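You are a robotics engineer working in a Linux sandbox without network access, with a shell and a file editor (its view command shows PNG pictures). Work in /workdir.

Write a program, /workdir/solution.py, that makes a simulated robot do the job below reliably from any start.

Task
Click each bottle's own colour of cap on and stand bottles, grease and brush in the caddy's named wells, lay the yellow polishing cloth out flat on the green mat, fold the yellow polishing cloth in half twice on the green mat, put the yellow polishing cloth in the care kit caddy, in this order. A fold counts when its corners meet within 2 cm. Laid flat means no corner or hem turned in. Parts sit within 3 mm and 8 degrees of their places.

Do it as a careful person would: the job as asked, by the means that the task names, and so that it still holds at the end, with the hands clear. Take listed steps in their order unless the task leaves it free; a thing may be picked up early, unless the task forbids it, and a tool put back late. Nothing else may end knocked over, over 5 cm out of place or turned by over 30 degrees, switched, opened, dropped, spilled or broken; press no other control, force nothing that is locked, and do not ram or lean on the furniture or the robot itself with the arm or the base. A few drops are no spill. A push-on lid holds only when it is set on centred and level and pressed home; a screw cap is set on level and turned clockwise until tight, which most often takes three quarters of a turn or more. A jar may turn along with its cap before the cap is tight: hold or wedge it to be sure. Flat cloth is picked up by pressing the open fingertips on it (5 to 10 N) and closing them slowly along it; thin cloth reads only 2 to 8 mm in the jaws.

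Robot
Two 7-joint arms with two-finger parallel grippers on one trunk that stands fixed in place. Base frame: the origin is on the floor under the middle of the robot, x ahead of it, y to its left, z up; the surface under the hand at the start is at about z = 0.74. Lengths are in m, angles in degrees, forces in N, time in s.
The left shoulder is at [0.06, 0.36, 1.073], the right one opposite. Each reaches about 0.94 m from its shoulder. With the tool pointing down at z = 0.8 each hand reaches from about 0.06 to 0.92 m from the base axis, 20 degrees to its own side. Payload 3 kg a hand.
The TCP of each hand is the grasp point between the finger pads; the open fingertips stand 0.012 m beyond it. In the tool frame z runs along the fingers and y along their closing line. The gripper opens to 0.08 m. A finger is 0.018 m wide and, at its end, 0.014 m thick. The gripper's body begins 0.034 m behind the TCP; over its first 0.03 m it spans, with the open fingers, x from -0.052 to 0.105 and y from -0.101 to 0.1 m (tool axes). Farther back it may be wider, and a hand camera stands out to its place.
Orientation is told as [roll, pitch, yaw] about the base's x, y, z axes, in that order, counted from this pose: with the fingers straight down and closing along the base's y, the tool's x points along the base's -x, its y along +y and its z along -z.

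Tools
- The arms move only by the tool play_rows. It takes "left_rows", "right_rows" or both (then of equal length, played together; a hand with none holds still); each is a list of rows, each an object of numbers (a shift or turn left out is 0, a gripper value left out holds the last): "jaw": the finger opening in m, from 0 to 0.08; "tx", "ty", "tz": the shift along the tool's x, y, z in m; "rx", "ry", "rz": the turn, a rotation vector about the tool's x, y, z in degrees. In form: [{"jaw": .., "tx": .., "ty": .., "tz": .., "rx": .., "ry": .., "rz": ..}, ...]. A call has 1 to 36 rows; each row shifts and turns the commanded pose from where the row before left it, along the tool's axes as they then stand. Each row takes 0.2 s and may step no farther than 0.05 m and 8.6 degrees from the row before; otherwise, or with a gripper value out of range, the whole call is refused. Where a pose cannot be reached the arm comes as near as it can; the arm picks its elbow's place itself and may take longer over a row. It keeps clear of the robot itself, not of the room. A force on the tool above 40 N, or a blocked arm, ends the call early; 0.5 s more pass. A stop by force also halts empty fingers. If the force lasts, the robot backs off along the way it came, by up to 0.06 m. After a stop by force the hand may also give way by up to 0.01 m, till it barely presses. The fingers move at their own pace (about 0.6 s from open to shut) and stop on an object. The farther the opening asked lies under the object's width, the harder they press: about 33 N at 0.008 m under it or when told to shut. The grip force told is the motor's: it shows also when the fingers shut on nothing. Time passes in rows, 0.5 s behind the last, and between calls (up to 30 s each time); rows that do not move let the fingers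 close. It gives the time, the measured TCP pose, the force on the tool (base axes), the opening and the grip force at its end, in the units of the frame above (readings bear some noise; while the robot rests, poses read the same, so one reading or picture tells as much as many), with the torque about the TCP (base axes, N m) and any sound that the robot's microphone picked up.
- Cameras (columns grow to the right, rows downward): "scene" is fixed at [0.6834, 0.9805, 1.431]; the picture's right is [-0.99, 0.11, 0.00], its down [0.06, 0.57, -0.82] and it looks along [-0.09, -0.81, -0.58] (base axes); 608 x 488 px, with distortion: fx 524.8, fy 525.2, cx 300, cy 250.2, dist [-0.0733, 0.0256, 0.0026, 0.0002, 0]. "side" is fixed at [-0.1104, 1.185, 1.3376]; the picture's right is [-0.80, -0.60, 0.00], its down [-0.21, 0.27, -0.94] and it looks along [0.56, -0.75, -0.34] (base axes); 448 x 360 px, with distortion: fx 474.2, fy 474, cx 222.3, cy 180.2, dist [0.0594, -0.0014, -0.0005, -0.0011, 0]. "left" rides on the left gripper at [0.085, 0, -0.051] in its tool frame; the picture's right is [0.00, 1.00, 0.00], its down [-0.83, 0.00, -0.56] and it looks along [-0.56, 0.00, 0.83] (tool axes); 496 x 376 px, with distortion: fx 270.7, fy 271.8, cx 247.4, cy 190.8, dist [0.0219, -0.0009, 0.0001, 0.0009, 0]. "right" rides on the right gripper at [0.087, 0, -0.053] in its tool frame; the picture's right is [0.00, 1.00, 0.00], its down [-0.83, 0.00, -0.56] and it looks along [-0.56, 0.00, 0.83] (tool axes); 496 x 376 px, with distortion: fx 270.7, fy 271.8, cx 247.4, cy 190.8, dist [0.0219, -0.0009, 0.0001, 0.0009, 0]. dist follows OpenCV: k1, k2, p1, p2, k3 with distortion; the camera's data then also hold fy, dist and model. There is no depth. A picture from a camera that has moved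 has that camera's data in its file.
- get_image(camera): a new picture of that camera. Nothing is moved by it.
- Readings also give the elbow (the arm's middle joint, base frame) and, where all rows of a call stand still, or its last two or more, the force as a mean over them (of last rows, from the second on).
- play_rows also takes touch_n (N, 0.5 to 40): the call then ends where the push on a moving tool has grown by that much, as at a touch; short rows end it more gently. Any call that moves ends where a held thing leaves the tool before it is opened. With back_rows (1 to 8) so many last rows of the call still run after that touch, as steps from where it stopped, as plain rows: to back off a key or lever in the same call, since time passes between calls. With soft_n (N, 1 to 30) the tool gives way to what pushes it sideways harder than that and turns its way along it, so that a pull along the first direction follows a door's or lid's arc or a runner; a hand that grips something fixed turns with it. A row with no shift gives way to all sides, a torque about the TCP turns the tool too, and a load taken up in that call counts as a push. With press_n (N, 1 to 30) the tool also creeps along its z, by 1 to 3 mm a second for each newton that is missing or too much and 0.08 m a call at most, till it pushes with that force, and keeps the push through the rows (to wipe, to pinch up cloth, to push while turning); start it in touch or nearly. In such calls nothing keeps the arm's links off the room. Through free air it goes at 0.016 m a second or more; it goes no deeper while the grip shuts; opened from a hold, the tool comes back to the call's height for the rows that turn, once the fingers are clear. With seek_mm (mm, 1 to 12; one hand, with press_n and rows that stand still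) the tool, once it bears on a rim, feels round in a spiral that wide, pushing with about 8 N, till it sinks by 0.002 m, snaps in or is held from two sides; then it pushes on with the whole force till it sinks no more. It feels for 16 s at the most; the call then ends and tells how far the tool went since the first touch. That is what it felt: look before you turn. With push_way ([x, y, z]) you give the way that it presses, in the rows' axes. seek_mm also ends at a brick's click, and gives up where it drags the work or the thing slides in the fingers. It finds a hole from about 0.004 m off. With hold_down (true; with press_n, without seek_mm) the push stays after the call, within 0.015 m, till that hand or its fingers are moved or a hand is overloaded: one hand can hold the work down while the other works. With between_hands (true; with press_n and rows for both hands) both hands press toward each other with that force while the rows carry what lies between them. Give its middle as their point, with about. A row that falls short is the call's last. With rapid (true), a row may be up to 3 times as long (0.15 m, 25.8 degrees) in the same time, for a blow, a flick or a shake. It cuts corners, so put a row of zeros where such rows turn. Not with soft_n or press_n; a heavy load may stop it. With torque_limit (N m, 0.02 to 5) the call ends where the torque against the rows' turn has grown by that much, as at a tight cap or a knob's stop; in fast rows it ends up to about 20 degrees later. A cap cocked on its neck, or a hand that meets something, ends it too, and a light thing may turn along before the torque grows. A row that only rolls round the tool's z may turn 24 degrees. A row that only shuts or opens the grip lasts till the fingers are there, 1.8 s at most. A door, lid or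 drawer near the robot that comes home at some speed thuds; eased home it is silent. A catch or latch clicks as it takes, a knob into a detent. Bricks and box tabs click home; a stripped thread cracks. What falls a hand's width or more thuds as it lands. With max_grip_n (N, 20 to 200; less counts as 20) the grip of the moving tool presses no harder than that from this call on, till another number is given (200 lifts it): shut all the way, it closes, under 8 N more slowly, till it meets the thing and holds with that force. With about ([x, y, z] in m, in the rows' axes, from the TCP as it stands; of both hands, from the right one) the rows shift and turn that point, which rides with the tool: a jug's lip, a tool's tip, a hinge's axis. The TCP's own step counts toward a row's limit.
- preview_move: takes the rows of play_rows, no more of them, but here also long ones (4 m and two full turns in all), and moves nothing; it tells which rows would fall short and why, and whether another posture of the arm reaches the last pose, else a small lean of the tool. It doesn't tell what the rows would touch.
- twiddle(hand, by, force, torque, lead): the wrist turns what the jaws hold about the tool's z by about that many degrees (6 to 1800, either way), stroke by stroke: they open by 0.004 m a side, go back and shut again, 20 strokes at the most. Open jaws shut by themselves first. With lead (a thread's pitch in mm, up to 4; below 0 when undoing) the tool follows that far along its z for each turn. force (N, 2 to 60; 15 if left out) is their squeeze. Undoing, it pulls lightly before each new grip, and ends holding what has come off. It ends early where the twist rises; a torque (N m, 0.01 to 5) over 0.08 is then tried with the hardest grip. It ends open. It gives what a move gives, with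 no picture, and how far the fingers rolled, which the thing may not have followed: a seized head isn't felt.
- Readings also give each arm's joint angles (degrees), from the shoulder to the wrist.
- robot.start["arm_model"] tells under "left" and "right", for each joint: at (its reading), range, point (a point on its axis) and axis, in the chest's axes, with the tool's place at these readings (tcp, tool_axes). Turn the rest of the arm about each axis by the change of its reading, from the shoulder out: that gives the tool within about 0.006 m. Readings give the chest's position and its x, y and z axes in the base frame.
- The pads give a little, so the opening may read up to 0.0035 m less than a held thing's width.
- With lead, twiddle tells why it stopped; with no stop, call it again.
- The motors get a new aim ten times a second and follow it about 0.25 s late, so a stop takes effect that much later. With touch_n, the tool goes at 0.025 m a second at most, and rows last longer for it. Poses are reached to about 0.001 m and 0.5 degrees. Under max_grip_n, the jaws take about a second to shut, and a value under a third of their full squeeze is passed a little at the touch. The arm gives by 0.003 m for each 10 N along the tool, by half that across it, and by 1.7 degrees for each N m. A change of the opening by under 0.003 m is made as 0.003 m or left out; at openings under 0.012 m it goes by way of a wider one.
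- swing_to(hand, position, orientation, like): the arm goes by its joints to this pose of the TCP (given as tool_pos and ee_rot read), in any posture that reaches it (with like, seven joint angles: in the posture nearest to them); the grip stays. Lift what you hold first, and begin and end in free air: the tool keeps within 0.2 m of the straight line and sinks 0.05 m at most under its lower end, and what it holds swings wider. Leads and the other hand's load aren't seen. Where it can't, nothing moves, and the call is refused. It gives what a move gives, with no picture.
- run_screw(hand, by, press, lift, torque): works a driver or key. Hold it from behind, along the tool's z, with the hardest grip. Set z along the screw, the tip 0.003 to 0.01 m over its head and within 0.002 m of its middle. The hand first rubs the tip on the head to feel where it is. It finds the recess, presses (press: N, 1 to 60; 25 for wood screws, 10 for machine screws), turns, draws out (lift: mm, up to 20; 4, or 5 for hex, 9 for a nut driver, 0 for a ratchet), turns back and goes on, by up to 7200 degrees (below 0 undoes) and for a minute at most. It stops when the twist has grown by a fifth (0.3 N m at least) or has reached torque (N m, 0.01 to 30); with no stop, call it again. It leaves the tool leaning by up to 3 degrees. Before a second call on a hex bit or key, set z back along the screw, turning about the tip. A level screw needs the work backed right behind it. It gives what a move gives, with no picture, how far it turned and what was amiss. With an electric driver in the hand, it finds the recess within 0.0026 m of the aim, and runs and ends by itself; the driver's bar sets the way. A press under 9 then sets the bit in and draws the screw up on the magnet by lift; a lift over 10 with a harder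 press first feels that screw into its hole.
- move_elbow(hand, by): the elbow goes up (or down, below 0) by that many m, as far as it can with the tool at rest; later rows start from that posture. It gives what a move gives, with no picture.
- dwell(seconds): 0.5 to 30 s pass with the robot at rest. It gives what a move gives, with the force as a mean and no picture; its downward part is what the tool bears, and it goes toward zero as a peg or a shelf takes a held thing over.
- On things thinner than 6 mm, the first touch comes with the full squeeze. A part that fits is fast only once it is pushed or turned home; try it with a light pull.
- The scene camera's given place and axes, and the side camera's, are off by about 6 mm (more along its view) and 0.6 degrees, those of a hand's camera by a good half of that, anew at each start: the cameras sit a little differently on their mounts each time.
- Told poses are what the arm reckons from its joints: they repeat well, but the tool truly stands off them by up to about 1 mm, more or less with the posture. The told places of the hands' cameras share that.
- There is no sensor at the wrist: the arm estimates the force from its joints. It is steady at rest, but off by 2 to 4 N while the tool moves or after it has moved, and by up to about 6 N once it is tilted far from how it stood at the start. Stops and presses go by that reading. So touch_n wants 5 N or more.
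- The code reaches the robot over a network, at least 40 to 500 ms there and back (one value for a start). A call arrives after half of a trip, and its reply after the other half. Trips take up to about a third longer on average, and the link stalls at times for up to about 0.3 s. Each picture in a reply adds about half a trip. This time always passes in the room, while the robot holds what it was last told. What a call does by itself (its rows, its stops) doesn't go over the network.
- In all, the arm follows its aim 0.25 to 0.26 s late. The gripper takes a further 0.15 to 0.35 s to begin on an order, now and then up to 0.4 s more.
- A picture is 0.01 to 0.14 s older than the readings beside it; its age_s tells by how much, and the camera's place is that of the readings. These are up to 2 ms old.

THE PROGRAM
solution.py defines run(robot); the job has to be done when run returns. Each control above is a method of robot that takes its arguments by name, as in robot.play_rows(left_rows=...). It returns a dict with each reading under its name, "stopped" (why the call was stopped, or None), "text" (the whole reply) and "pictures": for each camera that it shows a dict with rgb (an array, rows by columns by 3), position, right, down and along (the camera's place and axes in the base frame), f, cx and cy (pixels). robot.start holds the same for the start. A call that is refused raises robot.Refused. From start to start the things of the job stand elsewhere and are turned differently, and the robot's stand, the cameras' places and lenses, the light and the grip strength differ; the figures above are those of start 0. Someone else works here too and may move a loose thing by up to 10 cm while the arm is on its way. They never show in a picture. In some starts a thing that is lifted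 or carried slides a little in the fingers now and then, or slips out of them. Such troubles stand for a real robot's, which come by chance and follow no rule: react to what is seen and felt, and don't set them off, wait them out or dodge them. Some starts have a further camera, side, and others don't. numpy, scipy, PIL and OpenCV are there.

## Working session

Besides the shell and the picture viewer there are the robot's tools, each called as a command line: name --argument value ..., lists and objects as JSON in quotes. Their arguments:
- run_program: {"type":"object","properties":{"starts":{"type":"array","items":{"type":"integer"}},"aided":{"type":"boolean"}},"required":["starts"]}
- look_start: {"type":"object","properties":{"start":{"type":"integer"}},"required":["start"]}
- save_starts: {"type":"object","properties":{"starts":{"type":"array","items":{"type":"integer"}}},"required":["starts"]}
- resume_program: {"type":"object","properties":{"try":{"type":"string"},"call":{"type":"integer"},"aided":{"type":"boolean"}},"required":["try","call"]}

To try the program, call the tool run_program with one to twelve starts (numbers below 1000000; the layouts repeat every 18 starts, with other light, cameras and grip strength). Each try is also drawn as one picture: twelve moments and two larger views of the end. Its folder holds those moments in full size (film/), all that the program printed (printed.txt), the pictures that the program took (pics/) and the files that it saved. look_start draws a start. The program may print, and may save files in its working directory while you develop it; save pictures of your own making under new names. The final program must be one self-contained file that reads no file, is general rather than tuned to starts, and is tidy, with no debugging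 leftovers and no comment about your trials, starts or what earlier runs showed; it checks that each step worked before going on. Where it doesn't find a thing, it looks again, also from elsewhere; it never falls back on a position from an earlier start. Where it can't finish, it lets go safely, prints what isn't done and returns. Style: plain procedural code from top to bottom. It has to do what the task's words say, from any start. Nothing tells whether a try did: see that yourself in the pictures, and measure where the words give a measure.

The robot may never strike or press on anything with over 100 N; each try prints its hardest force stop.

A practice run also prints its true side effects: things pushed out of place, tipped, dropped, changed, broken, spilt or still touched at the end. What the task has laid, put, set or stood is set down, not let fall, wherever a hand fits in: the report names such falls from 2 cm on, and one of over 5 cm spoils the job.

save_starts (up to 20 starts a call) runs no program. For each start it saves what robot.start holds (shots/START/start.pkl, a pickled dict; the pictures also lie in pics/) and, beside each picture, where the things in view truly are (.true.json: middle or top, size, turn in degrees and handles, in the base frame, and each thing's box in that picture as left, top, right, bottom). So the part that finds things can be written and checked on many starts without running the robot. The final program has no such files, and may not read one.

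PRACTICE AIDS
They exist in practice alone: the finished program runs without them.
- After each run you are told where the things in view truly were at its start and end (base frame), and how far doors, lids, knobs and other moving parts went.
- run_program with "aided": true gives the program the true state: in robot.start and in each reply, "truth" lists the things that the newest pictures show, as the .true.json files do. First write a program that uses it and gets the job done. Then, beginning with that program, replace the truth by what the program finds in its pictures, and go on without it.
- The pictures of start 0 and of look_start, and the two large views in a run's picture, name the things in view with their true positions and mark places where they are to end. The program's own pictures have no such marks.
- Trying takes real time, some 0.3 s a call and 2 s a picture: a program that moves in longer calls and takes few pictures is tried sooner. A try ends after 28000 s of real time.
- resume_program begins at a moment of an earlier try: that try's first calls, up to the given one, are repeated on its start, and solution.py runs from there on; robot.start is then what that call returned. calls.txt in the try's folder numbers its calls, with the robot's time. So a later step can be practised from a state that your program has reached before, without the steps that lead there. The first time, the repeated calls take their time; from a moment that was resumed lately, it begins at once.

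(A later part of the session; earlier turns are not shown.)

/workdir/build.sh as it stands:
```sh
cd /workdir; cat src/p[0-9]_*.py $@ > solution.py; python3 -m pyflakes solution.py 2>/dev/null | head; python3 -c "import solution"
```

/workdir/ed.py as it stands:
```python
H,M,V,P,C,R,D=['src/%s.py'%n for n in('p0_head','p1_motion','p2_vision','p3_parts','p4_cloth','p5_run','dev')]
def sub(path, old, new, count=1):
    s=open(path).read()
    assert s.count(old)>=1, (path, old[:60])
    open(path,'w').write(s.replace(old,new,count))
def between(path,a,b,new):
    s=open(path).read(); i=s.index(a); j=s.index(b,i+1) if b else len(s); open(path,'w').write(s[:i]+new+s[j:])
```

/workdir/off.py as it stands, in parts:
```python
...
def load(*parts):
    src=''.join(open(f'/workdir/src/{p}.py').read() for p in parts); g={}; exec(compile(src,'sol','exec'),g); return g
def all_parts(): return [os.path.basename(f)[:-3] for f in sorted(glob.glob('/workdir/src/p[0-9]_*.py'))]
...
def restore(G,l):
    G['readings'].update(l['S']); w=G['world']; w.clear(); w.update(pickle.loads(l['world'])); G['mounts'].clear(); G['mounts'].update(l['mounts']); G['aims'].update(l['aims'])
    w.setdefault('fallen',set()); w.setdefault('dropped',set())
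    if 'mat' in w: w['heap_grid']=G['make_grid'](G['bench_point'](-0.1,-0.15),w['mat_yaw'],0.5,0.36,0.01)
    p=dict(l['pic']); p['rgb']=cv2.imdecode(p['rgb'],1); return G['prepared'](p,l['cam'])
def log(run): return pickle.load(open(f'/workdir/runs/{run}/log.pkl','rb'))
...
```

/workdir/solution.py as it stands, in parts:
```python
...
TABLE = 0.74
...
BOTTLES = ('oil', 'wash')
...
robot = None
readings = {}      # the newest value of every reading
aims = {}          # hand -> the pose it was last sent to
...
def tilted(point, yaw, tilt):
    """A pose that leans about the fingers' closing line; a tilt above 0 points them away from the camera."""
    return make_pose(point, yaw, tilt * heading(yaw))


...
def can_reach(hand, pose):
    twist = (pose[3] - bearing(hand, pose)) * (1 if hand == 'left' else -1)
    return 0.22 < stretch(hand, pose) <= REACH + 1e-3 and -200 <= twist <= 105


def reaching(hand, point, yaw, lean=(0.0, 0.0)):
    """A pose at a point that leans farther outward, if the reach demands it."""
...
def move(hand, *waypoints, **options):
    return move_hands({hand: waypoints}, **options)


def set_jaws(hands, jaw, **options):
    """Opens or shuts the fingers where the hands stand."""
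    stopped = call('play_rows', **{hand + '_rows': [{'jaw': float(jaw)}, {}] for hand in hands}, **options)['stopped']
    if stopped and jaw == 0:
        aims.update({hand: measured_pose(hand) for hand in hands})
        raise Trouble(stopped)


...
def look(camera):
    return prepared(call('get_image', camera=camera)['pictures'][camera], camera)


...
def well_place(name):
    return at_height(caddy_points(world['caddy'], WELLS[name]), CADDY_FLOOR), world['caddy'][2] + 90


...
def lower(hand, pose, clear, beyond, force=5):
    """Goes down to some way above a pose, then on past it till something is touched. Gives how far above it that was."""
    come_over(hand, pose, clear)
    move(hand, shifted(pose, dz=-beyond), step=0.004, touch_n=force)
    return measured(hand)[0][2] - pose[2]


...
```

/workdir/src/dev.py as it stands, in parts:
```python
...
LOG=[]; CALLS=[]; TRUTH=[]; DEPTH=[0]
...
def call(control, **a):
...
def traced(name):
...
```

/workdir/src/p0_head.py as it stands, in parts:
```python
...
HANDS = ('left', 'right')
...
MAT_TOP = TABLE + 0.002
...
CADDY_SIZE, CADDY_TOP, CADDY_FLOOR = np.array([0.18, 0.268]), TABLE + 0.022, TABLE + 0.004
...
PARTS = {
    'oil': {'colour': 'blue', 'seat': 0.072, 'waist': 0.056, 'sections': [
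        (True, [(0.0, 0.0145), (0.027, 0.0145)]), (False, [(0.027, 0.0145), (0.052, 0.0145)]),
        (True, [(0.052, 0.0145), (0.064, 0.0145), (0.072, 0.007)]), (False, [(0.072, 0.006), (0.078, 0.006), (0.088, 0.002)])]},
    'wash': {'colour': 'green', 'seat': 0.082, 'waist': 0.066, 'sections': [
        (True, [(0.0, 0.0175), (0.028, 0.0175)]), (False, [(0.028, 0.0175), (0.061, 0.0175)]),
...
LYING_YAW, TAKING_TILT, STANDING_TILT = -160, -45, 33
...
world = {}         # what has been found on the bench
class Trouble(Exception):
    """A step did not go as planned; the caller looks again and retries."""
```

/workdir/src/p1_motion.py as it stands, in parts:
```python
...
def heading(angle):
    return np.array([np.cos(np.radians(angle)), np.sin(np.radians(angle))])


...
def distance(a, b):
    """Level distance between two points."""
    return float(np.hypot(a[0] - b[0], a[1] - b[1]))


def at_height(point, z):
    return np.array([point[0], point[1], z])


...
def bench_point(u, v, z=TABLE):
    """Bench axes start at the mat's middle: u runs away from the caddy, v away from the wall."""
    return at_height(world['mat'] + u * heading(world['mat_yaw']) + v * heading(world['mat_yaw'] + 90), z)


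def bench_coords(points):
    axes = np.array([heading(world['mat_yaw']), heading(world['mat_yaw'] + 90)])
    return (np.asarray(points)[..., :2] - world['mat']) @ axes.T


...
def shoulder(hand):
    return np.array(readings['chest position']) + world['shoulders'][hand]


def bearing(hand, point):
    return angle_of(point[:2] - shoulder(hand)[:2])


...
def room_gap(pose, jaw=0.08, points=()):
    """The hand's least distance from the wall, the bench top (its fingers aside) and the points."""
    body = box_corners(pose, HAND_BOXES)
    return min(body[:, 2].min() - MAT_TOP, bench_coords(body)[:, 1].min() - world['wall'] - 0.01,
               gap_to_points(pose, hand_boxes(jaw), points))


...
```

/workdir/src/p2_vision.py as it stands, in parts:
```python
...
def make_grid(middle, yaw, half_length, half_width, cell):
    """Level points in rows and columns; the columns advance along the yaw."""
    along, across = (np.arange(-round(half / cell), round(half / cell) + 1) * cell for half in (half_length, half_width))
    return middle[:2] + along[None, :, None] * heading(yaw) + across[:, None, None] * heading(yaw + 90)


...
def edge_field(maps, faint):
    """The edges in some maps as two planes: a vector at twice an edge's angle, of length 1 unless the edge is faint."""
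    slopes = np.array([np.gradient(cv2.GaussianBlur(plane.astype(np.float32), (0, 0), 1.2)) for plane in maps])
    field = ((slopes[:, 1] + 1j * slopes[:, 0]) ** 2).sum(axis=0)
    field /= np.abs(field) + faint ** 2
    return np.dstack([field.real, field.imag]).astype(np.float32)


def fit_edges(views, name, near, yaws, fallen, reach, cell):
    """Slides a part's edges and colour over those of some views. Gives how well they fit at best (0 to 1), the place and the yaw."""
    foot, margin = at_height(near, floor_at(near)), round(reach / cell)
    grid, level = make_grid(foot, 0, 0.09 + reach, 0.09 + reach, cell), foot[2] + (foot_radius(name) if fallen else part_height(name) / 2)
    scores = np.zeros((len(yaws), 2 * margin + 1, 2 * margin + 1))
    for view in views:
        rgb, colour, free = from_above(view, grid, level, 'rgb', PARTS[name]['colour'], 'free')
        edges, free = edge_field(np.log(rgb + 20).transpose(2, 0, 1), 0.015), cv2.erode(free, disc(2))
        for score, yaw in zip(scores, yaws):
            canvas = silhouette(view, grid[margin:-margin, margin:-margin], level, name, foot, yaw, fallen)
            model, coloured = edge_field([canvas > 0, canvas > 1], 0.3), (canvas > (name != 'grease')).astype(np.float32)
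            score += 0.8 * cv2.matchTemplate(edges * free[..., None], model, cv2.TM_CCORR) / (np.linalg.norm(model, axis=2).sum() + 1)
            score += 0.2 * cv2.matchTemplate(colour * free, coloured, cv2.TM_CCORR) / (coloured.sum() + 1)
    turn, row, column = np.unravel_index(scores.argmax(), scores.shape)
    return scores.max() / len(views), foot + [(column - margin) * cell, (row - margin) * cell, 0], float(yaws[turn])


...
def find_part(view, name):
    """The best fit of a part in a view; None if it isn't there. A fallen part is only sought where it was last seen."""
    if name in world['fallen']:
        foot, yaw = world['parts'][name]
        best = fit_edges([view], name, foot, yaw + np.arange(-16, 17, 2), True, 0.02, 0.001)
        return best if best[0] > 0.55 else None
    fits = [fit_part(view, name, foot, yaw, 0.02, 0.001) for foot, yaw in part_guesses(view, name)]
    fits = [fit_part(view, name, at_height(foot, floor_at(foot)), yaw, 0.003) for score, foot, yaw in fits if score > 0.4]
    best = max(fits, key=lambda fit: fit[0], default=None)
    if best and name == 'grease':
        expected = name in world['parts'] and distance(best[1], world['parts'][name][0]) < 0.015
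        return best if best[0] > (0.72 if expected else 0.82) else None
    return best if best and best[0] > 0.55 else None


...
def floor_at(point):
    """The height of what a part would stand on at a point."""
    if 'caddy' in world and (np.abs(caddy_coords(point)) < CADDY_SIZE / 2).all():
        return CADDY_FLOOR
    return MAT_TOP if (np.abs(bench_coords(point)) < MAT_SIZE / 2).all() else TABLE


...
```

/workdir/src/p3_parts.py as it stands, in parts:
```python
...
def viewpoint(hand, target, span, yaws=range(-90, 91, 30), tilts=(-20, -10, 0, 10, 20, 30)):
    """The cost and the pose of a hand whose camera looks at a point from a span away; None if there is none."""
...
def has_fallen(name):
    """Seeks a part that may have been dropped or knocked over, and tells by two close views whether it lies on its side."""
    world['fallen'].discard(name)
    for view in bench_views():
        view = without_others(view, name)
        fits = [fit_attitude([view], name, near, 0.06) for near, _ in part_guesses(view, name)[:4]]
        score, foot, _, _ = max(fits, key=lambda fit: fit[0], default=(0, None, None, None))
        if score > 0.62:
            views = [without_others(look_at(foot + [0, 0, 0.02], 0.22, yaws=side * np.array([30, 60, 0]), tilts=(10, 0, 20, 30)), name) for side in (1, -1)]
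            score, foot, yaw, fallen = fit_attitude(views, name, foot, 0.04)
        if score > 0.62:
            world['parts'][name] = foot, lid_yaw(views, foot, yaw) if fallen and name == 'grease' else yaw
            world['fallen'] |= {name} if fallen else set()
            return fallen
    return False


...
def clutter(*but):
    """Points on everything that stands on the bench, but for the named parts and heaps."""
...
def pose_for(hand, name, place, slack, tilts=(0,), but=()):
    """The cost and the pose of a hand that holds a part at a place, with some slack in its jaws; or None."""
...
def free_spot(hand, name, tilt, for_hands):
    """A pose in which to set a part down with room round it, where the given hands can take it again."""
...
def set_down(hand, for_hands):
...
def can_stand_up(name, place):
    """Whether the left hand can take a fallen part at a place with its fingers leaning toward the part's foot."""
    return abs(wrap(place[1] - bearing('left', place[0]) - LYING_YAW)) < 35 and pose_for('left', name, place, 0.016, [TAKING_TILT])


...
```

```bash
cd /workdir && cat > e76.py <<'EOF'
from ed import *
sub(V, "cv2.GaussianBlur(plane.astype(np.float32), (0, 0), 1.2)", "cv2.GaussianBlur(plane.astype(np.float32), (0, 0), 1.0)")
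sub(V, "transpose(2, 0, 1), 0.015)", "transpose(2, 0, 1), 0.04)")
sub(V, "return best if best[0] > 0.55 else None\n    fits", "return best if best[0] > 0.45 else None\n    fits")
sub(P, "if score > 0.62:", "if score > 0.55:", 1)
sub(P, "if score > 0.62:", "if score > 0.55:", 1)
sub(P, "np.array([30, 60, 0])", "np.array([40, 60, 20, 0])")
EOF
PYTHONPATH=. python3 e76.py; cat > t69.py <<'EOF'
from off import *
G=load(*all_parts()); globals().update(G)
for r in ('072_start40','072_start47','072_start43','072_start44','072_start49'):
    L=log(r); restore(G,L[15]); keep=dict(world['parts'])
    for name in ('brush','grease','oil','wash'):
        t0=time.time(); world['parts']=dict(keep); world['fallen']={name}; world['held']={}
        c=[sum(bool(pose_for(h,name,(keep[name][0],y),0.016)) for h in HANDS) for y in range(0,360,30)]; out=''.join(map(str,c))
        del world['parts'][name]
        for h in HANDS:
            world['held']={h:(name,0.02,0.03,0)}
            try: p=free_spot(h,name,0,['left']); out+=' %s %s'%(h[0],bench_coords(p).round(2))
            except Trouble as e: out+=' %s none'%h[0]
        world['fallen']=set(); world['held']={'left':(name,PARTS[name]['waist']+0.007,0.03,STANDING_TILT)}
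        try: p=free_spot('left',name,STANDING_TILT,['left']); out+=' up %s yaw %d gap %.4f'%(bench_coords(p).round(2),p[3]-bearing('left',p),room_gap(p))
        except Trouble as e: out+=' up none'
        f=bench_point(-0.15,0.03,MAT_TOP); world['fallen']={name}; world['held']={}
        out+=' take '+''.join('01'[bool(can_stand_up(name,(f,bearing('left',f)+LYING_YAW+d)))] for d in range(-30,31,10))
        out+=' views '+''.join('01'[bool(viewpoint(h,f+[0,0,0.02],0.22,s*np.array([40,60,20,0]),(10,0,20,30)))] for h in HANDS for s in (1,-1))
        print(r[-2:],name,out,'%.1fs'%(time.time()-t0))
EOF
python3 t69.py
```

```text
40 brush 222112222112 l [-0.19  0.1 ] r none up [-0.18  0.09] yaw -180 gap 0.0118 take 1111111 views 1111 2.9s
40 grease 200000200002 l [-0.13  0.09] r none up [-0.16  0.09] yaw -4 gap 0.0098 take 0001111 views 1111 2.8s
40 oil 000100110010 l [-0.13  0.1 ] r none up [-0.16  0.09] yaw -4 gap 0.0388 take 0001000 views 1111 2.7s
40 wash 220112221102 l [-0.13  0.1 ] r none up [-0.16  0.09] yaw -4 gap 0.0488 take 0000000 views 1111 2.8sTraceback (most recent call last):
  File "/workdir/t69.py", line 7, in <module>
    c=[sum(bool(pose_for(h,name,(keep[name][0],y),0.016)) for h in HANDS) for y in range(0,360,30)]; out=''.join(map(str,c))
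       ~~~^^^^^^^^^^^^^^^^^^^^^^^^^^^^^^^^^^^^^^^^^^^^^^^^^^^^^^^^^^^^^^^
  File "/workdir/t69.py", line 7, in <genexpr>
    c=[sum(bool(pose_for(h,name,(keep[name][0],y),0.016)) for h in HANDS) for y in range(0,360,30)]; out=''.join(map(str,c))
                                 ~~~~^^^^^^
KeyError: 'brush'
```

```bash
cd /workdir && cat > e77.py <<'EOF'
from ed import *
between(P, "def free_spot(", "def set_down(", '''def free_spot(hand, name, tilt, for_hands):
    """A pose, not leaning inward, in which to set a part down with room round it, where the given hands can take it again."""
    spots = make_grid(bench_point(-0.16, -0.1), world['mat_yaw'], 0.22, 0.16, 0.02).reshape(-1, 2)
    points, fallen = clutter(name), name in world['fallen']
    room = np.array([np.linalg.norm(points[:, :2] - spot, axis=1).min() for spot in spots])
    far = np.array([max(distance(spot, shoulder(other)) for other in for_hands) for spot in spots])
    for spot in spots[np.argsort(3 * np.maximum(far - 0.76, 0) + 0.05 * far - np.minimum(room, 0.09))]:
        level = all(floor_at(spot + 0.025 * heading(angle)) == floor_at(spot) != CADDY_FLOOR for angle in range(0, 360, 45))
        place = at_height(spot, floor_at(spot)), bearing('left', spot) + LYING_YAW if fallen else bearing(hand, spot)
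        option = level and pose_for(hand, name, place, 0.016, [tilt])
        if option and option[1][4:] @ heading(bearing(hand, spot)) > -12 and (not fallen or hand == 'right' or can_stand_up(name, place)):
            return option[1]
    raise Trouble(f'there is no room for the {name}')


''')
EOF
PYTHONPATH=. python3 e77.py; sed -i "s/restore(G,L\[15\])/restore(G,L[13])/; s/f=bench_point(-0.15,0.03,MAT_TOP)/f=bench_point(-0.1,0.04,MAT_TOP)/" t69.py; python3 t69.py
```

```text
40 brush 222112222112 l [-0.19  0.07] r [-0.27  0.07] up [-0.18  0.06] yaw 0 gap 0.0118 take 1111111 views 1111 1.2s
40 grease 200000200002 l [-0.15  0.06] r [-0.27 -0.07] up [-0.16  0.06] yaw -2 gap 0.0098 take 1111111 views 1111 1.4s
40 oil 000000010010 l [-0.13  0.07] r [-0.27 -0.01] up [-0.16  0.06] yaw -2 gap 0.0388 take 1111111 views 1111 1.4s
40 wash 220012221002 l [-0.13  0.07] r [-0.29 -0.17] up [-0.16  0.06] yaw -2 gap 0.0488 take 1111111 views 1111 1.4s
47 brush 222200022000 l [-0.19  0.07] r [-0.27  0.07] up [-0.18  0.06] yaw 0 gap 0.0118 take 1111111 views 1111 0.9s
47 grease 000000000000 l [-0.17  0.06] r [-0.27  0.01] up [-0.18  0.06] yaw -7 gap 0.0098 take 1111111 views 1111 1.0s
47 oil 022100220120 l [-0.17  0.07] r [-0.27  0.03] up [-0.18  0.06] yaw -7 gap 0.0388 take 1111111 views 1111 1.0s
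47 wash 220012201122 l [-0.17  0.07] r [-0.27 -0.15] up [-0.18  0.06] yaw 2 gap 0.0488 take 1111111 views 1111 1.0s
43 brush 022002002010 l [-0.17  0.06] r [-0.27  0.05] up [-0.14  0.06] yaw 0 gap 0.0118 take 1111111 views 1111 1.1s
43 grease 200100200002 l [-0.17  0.06] r [-0.27 -0.03] up [-0.16  0.06] yaw -13 gap 0.0098 take 1111111 views 1111 1.1s
43 oil 002002000122 l [-0.17  0.06] r [-0.29 -0.11] up [-0.16  0.06] yaw -3 gap 0.0388 take 1111111 views 1111 1.3s
43 wash 200112001100 l [-0.18  0.07] r [-0.33 -0.25] up [-0.16  0.06] yaw -3 gap 0.0488 take 1111111 views 1111 1.2s
44 brush 222100022000 l [-0.19  0.07] r [-0.27  0.07] up [-0.18  0.06] yaw 0 gap 0.0118 take 1111111 views 1111 1.0s
44 grease 000000000000 l [-0.13  0.06] r [-0.32 -0.23] up [-0.16  0.06] yaw -5 gap 0.0098 take 1111111 views 1111 1.0s
44 oil 200010000100 l [-0.13  0.07] r [-0.31 -0.19] up [-0.16  0.06] yaw -5 gap 0.0388 take 1111111 views 1111 1.0s
44 wash 000000000120 l [-0.13  0.07] r [-0.31 -0.23] up [-0.16  0.06] yaw -5 gap 0.0488 take 1111111 views 1111 1.0s
49 brush 220120201102 l [-0.19  0.06] r [-0.19  0.06] up [-0.18  0.06] yaw 0 gap 0.0118 take 1111111 views 1111 0.3s
49 grease 001002000000 l [-0.19  0.06] r [-0.19  0.06] up [-0.18  0.06] yaw -7 gap 0.0098 take 1111111 views 1111 0.3s
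49 oil 000000000000 l [-0.19  0.04] r [-0.19  0.06] up [-0.18  0.06] yaw -17 gap 0.0388 take 1111111 views 1111 0.3s
49 wash 000000000000 l [-0.18  0.07] r [-0.2   0.07] up [-0.18  0.06] yaw -7 gap 0.0488 take 1111111 views 1111 0.3s
```

```bash
cd /workdir && cat > src/exp11.py <<'EOF'


TMAX=900
RNG=[]; DROPS=[]
def tr(name):
    t=[t for t in TRUTH if name in t['name'].lower() and 'cap' not in t['name'] and 'well' not in t['name']]
    return t[0] if t else None
_iw=into_well
def into_well(hand,name):
    if not RNG:
        RNG.append(np.random.default_rng(int(1e4*abs(robot.start['left_tool_pos'][0]+robot.start['right_tool_pos'][1])))); r=RNG[0]
        DROPS.extend([['brush','grease'],['grease','wash'],['brush','oil'],['grease','oil']][r.integers(4)])
    if name in DROPS:
        DROPS.remove(name); r=RNG[0]; p=aims[hand].copy(); p[:2]+=r.uniform(0,0.25)*(well_place(name)[0][:2]-p[:2]); p[2]=TABLE+r.uniform(0.12,0.16)+0.07*(name in BOTTLES)
        q=tilted(p[:3],p[3],r.choice([-1,1])*r.uniform(20,35))+[0,0,0,0,*r.uniform(10,25)*r.choice([-1,1])*heading(p[3]+90)]
        if not can_reach(hand,q): q=reaching(hand,p[:3],p[3],35*heading(bearing(hand,p)))
        move(hand,reaching(hand,p[:3],p[3]),q); set_jaws([hand],0.08); call('dwell',seconds=1.0); move(hand,reaching(hand,p[:3],p[3])); look('scene'); print('DROP',name,tr(name))
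        raise Trouble('dropped')
    return _iw(hand,name)
_hf=has_fallen
def has_fallen(name):
    if readings['t']>TMAX-200: raise SystemError('time')
    f=_hf(name); t=tr(name); p=world['parts'].get(name)
    print('  '*DEPTH[0]+'F|',name,'#%d t%.0f'%(len(LOG)-1,readings['t']),f,p and (bench_coords(p[0]).round(3).tolist(),round(p[1]%360)),t and ('off %.0f'%(1000*distance(p[0],t['centre'])) if p else '', 'tilt',t['tilt'],'yaw',t['yaw'],'z',t['centre'][2]))
    return f
_fa=fit_attitude
def fit_attitude(views,name,near,reach):
    f=_fa(views,name,near,reach); print('  '*DEPTH[0]+' att',len(views),'%.2f'%f[0],bench_coords(f[1]).round(3),f[2],f[3]); return f
traced('stand_up')
def pack_cloth(): look('scene'); print('RIGID DONE',readings['t'])
EOF
bash build.sh src/dev.py src/exp11.py && python3 -c "import ast;ast.parse(open('solution.py').read())" && cat t22.py | head -30
```

```text
from dry import *
import sys
def sw(s): return 'base %s way %.0f line %.0f span %.3f L%s R%s'%(bench_coords(s['base']).round(3),s['way']-world['mat_yaw'],s['line']-world['mat_yaw'],s['span'],s['left'],s['right'])
_ps=G['plan_sweep']; LAST=[None]
def ps(*a,**k):
    t=time.time(); r=_ps(*a,**k)
    if r is None: print('     no plan'); return r
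    LAST[0]=r; print('     plan',sw(r),'gap %.3f'%min(arms_gap(station(r,*p)) for p in a[1]),'lean',[round(max(np.linalg.norm(station(r,*p)[h][4:]) for p in a[1])) for h in HANDS],'%.1fs'%(time.time()-t)); return r
G['plan_sweep']=ps
_p=G['pinch']
def pn(*a): _p(*a); print('     pinch',[show(h) for h in a[0]])
G['pinch']=pn
def rect(s,a,b,w):
    P=[bench_coords(s['base']+x*heading(s['way'])+y*heading(s['way']+90)) for x,y in((a,-w),(b,-w),(b,w),(a,w))]; world['cloth']=bench_point(*np.mean(P,0))[:2]; return polygon(P)
def ccw(P):
    P=np.array(P); return P if cv2.contourArea(P.astype(np.float32),True)>0 else P[::-1]
_rel=G['release']; HELD={}
def rel(*h,**k): HELD.update({x:bench_coords(aims[x]) for x in h}); _rel(*h,**k)
G['release']=rel
for n in sys.argv[1]:
    setup(STANDS[n]); arm(); print('==',n); t0=time.time()
    try:
        world['cloth']=bench_point(-0.42,-0.3)[:2]
        CL[0]=polygon([(-0.424,-0.441),(-0.36,-0.36),(-0.369,-0.22),(-0.414,-0.199),(-0.479,-0.278)])
        cloth_step(); print('  laid',show('left'),show('right'),list(world['pinched']))
        a=bench_coords(aims['right']); d=unit(bench_coords(world['cloth'])-a); e=np.array([-d[1],d[0]])
        CL[0]=polygon(ccw([a,a+0.26*d-0.105*e,a+0.365*d,a+0.26*d+0.105*e])); cloth_step(); print('  side',show('left'),show('right'),list(world['pinched']))
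        a,b=HELD['right'],HELD['left']; w=-heading(LAST[0]['way']-world['mat_yaw']); x=unit(b-a); sg=np.sign(x[0]*w[1]-x[1]*w[0]); x=heading(angle_of(x)-20*sg); y=heading(angle_of(x)+90*sg)
        CL[0]=polygon(ccw([a,a+0.272*x+0.1*y,a+0.272*(x+y),a+0.272*y])); cloth_step(); print('  hem',world['laid by'])
        CL[0]=rect(LAST[0],-0.137,0.137,0.137); print('  relay',lay_by_hem(see_cloth()))
```

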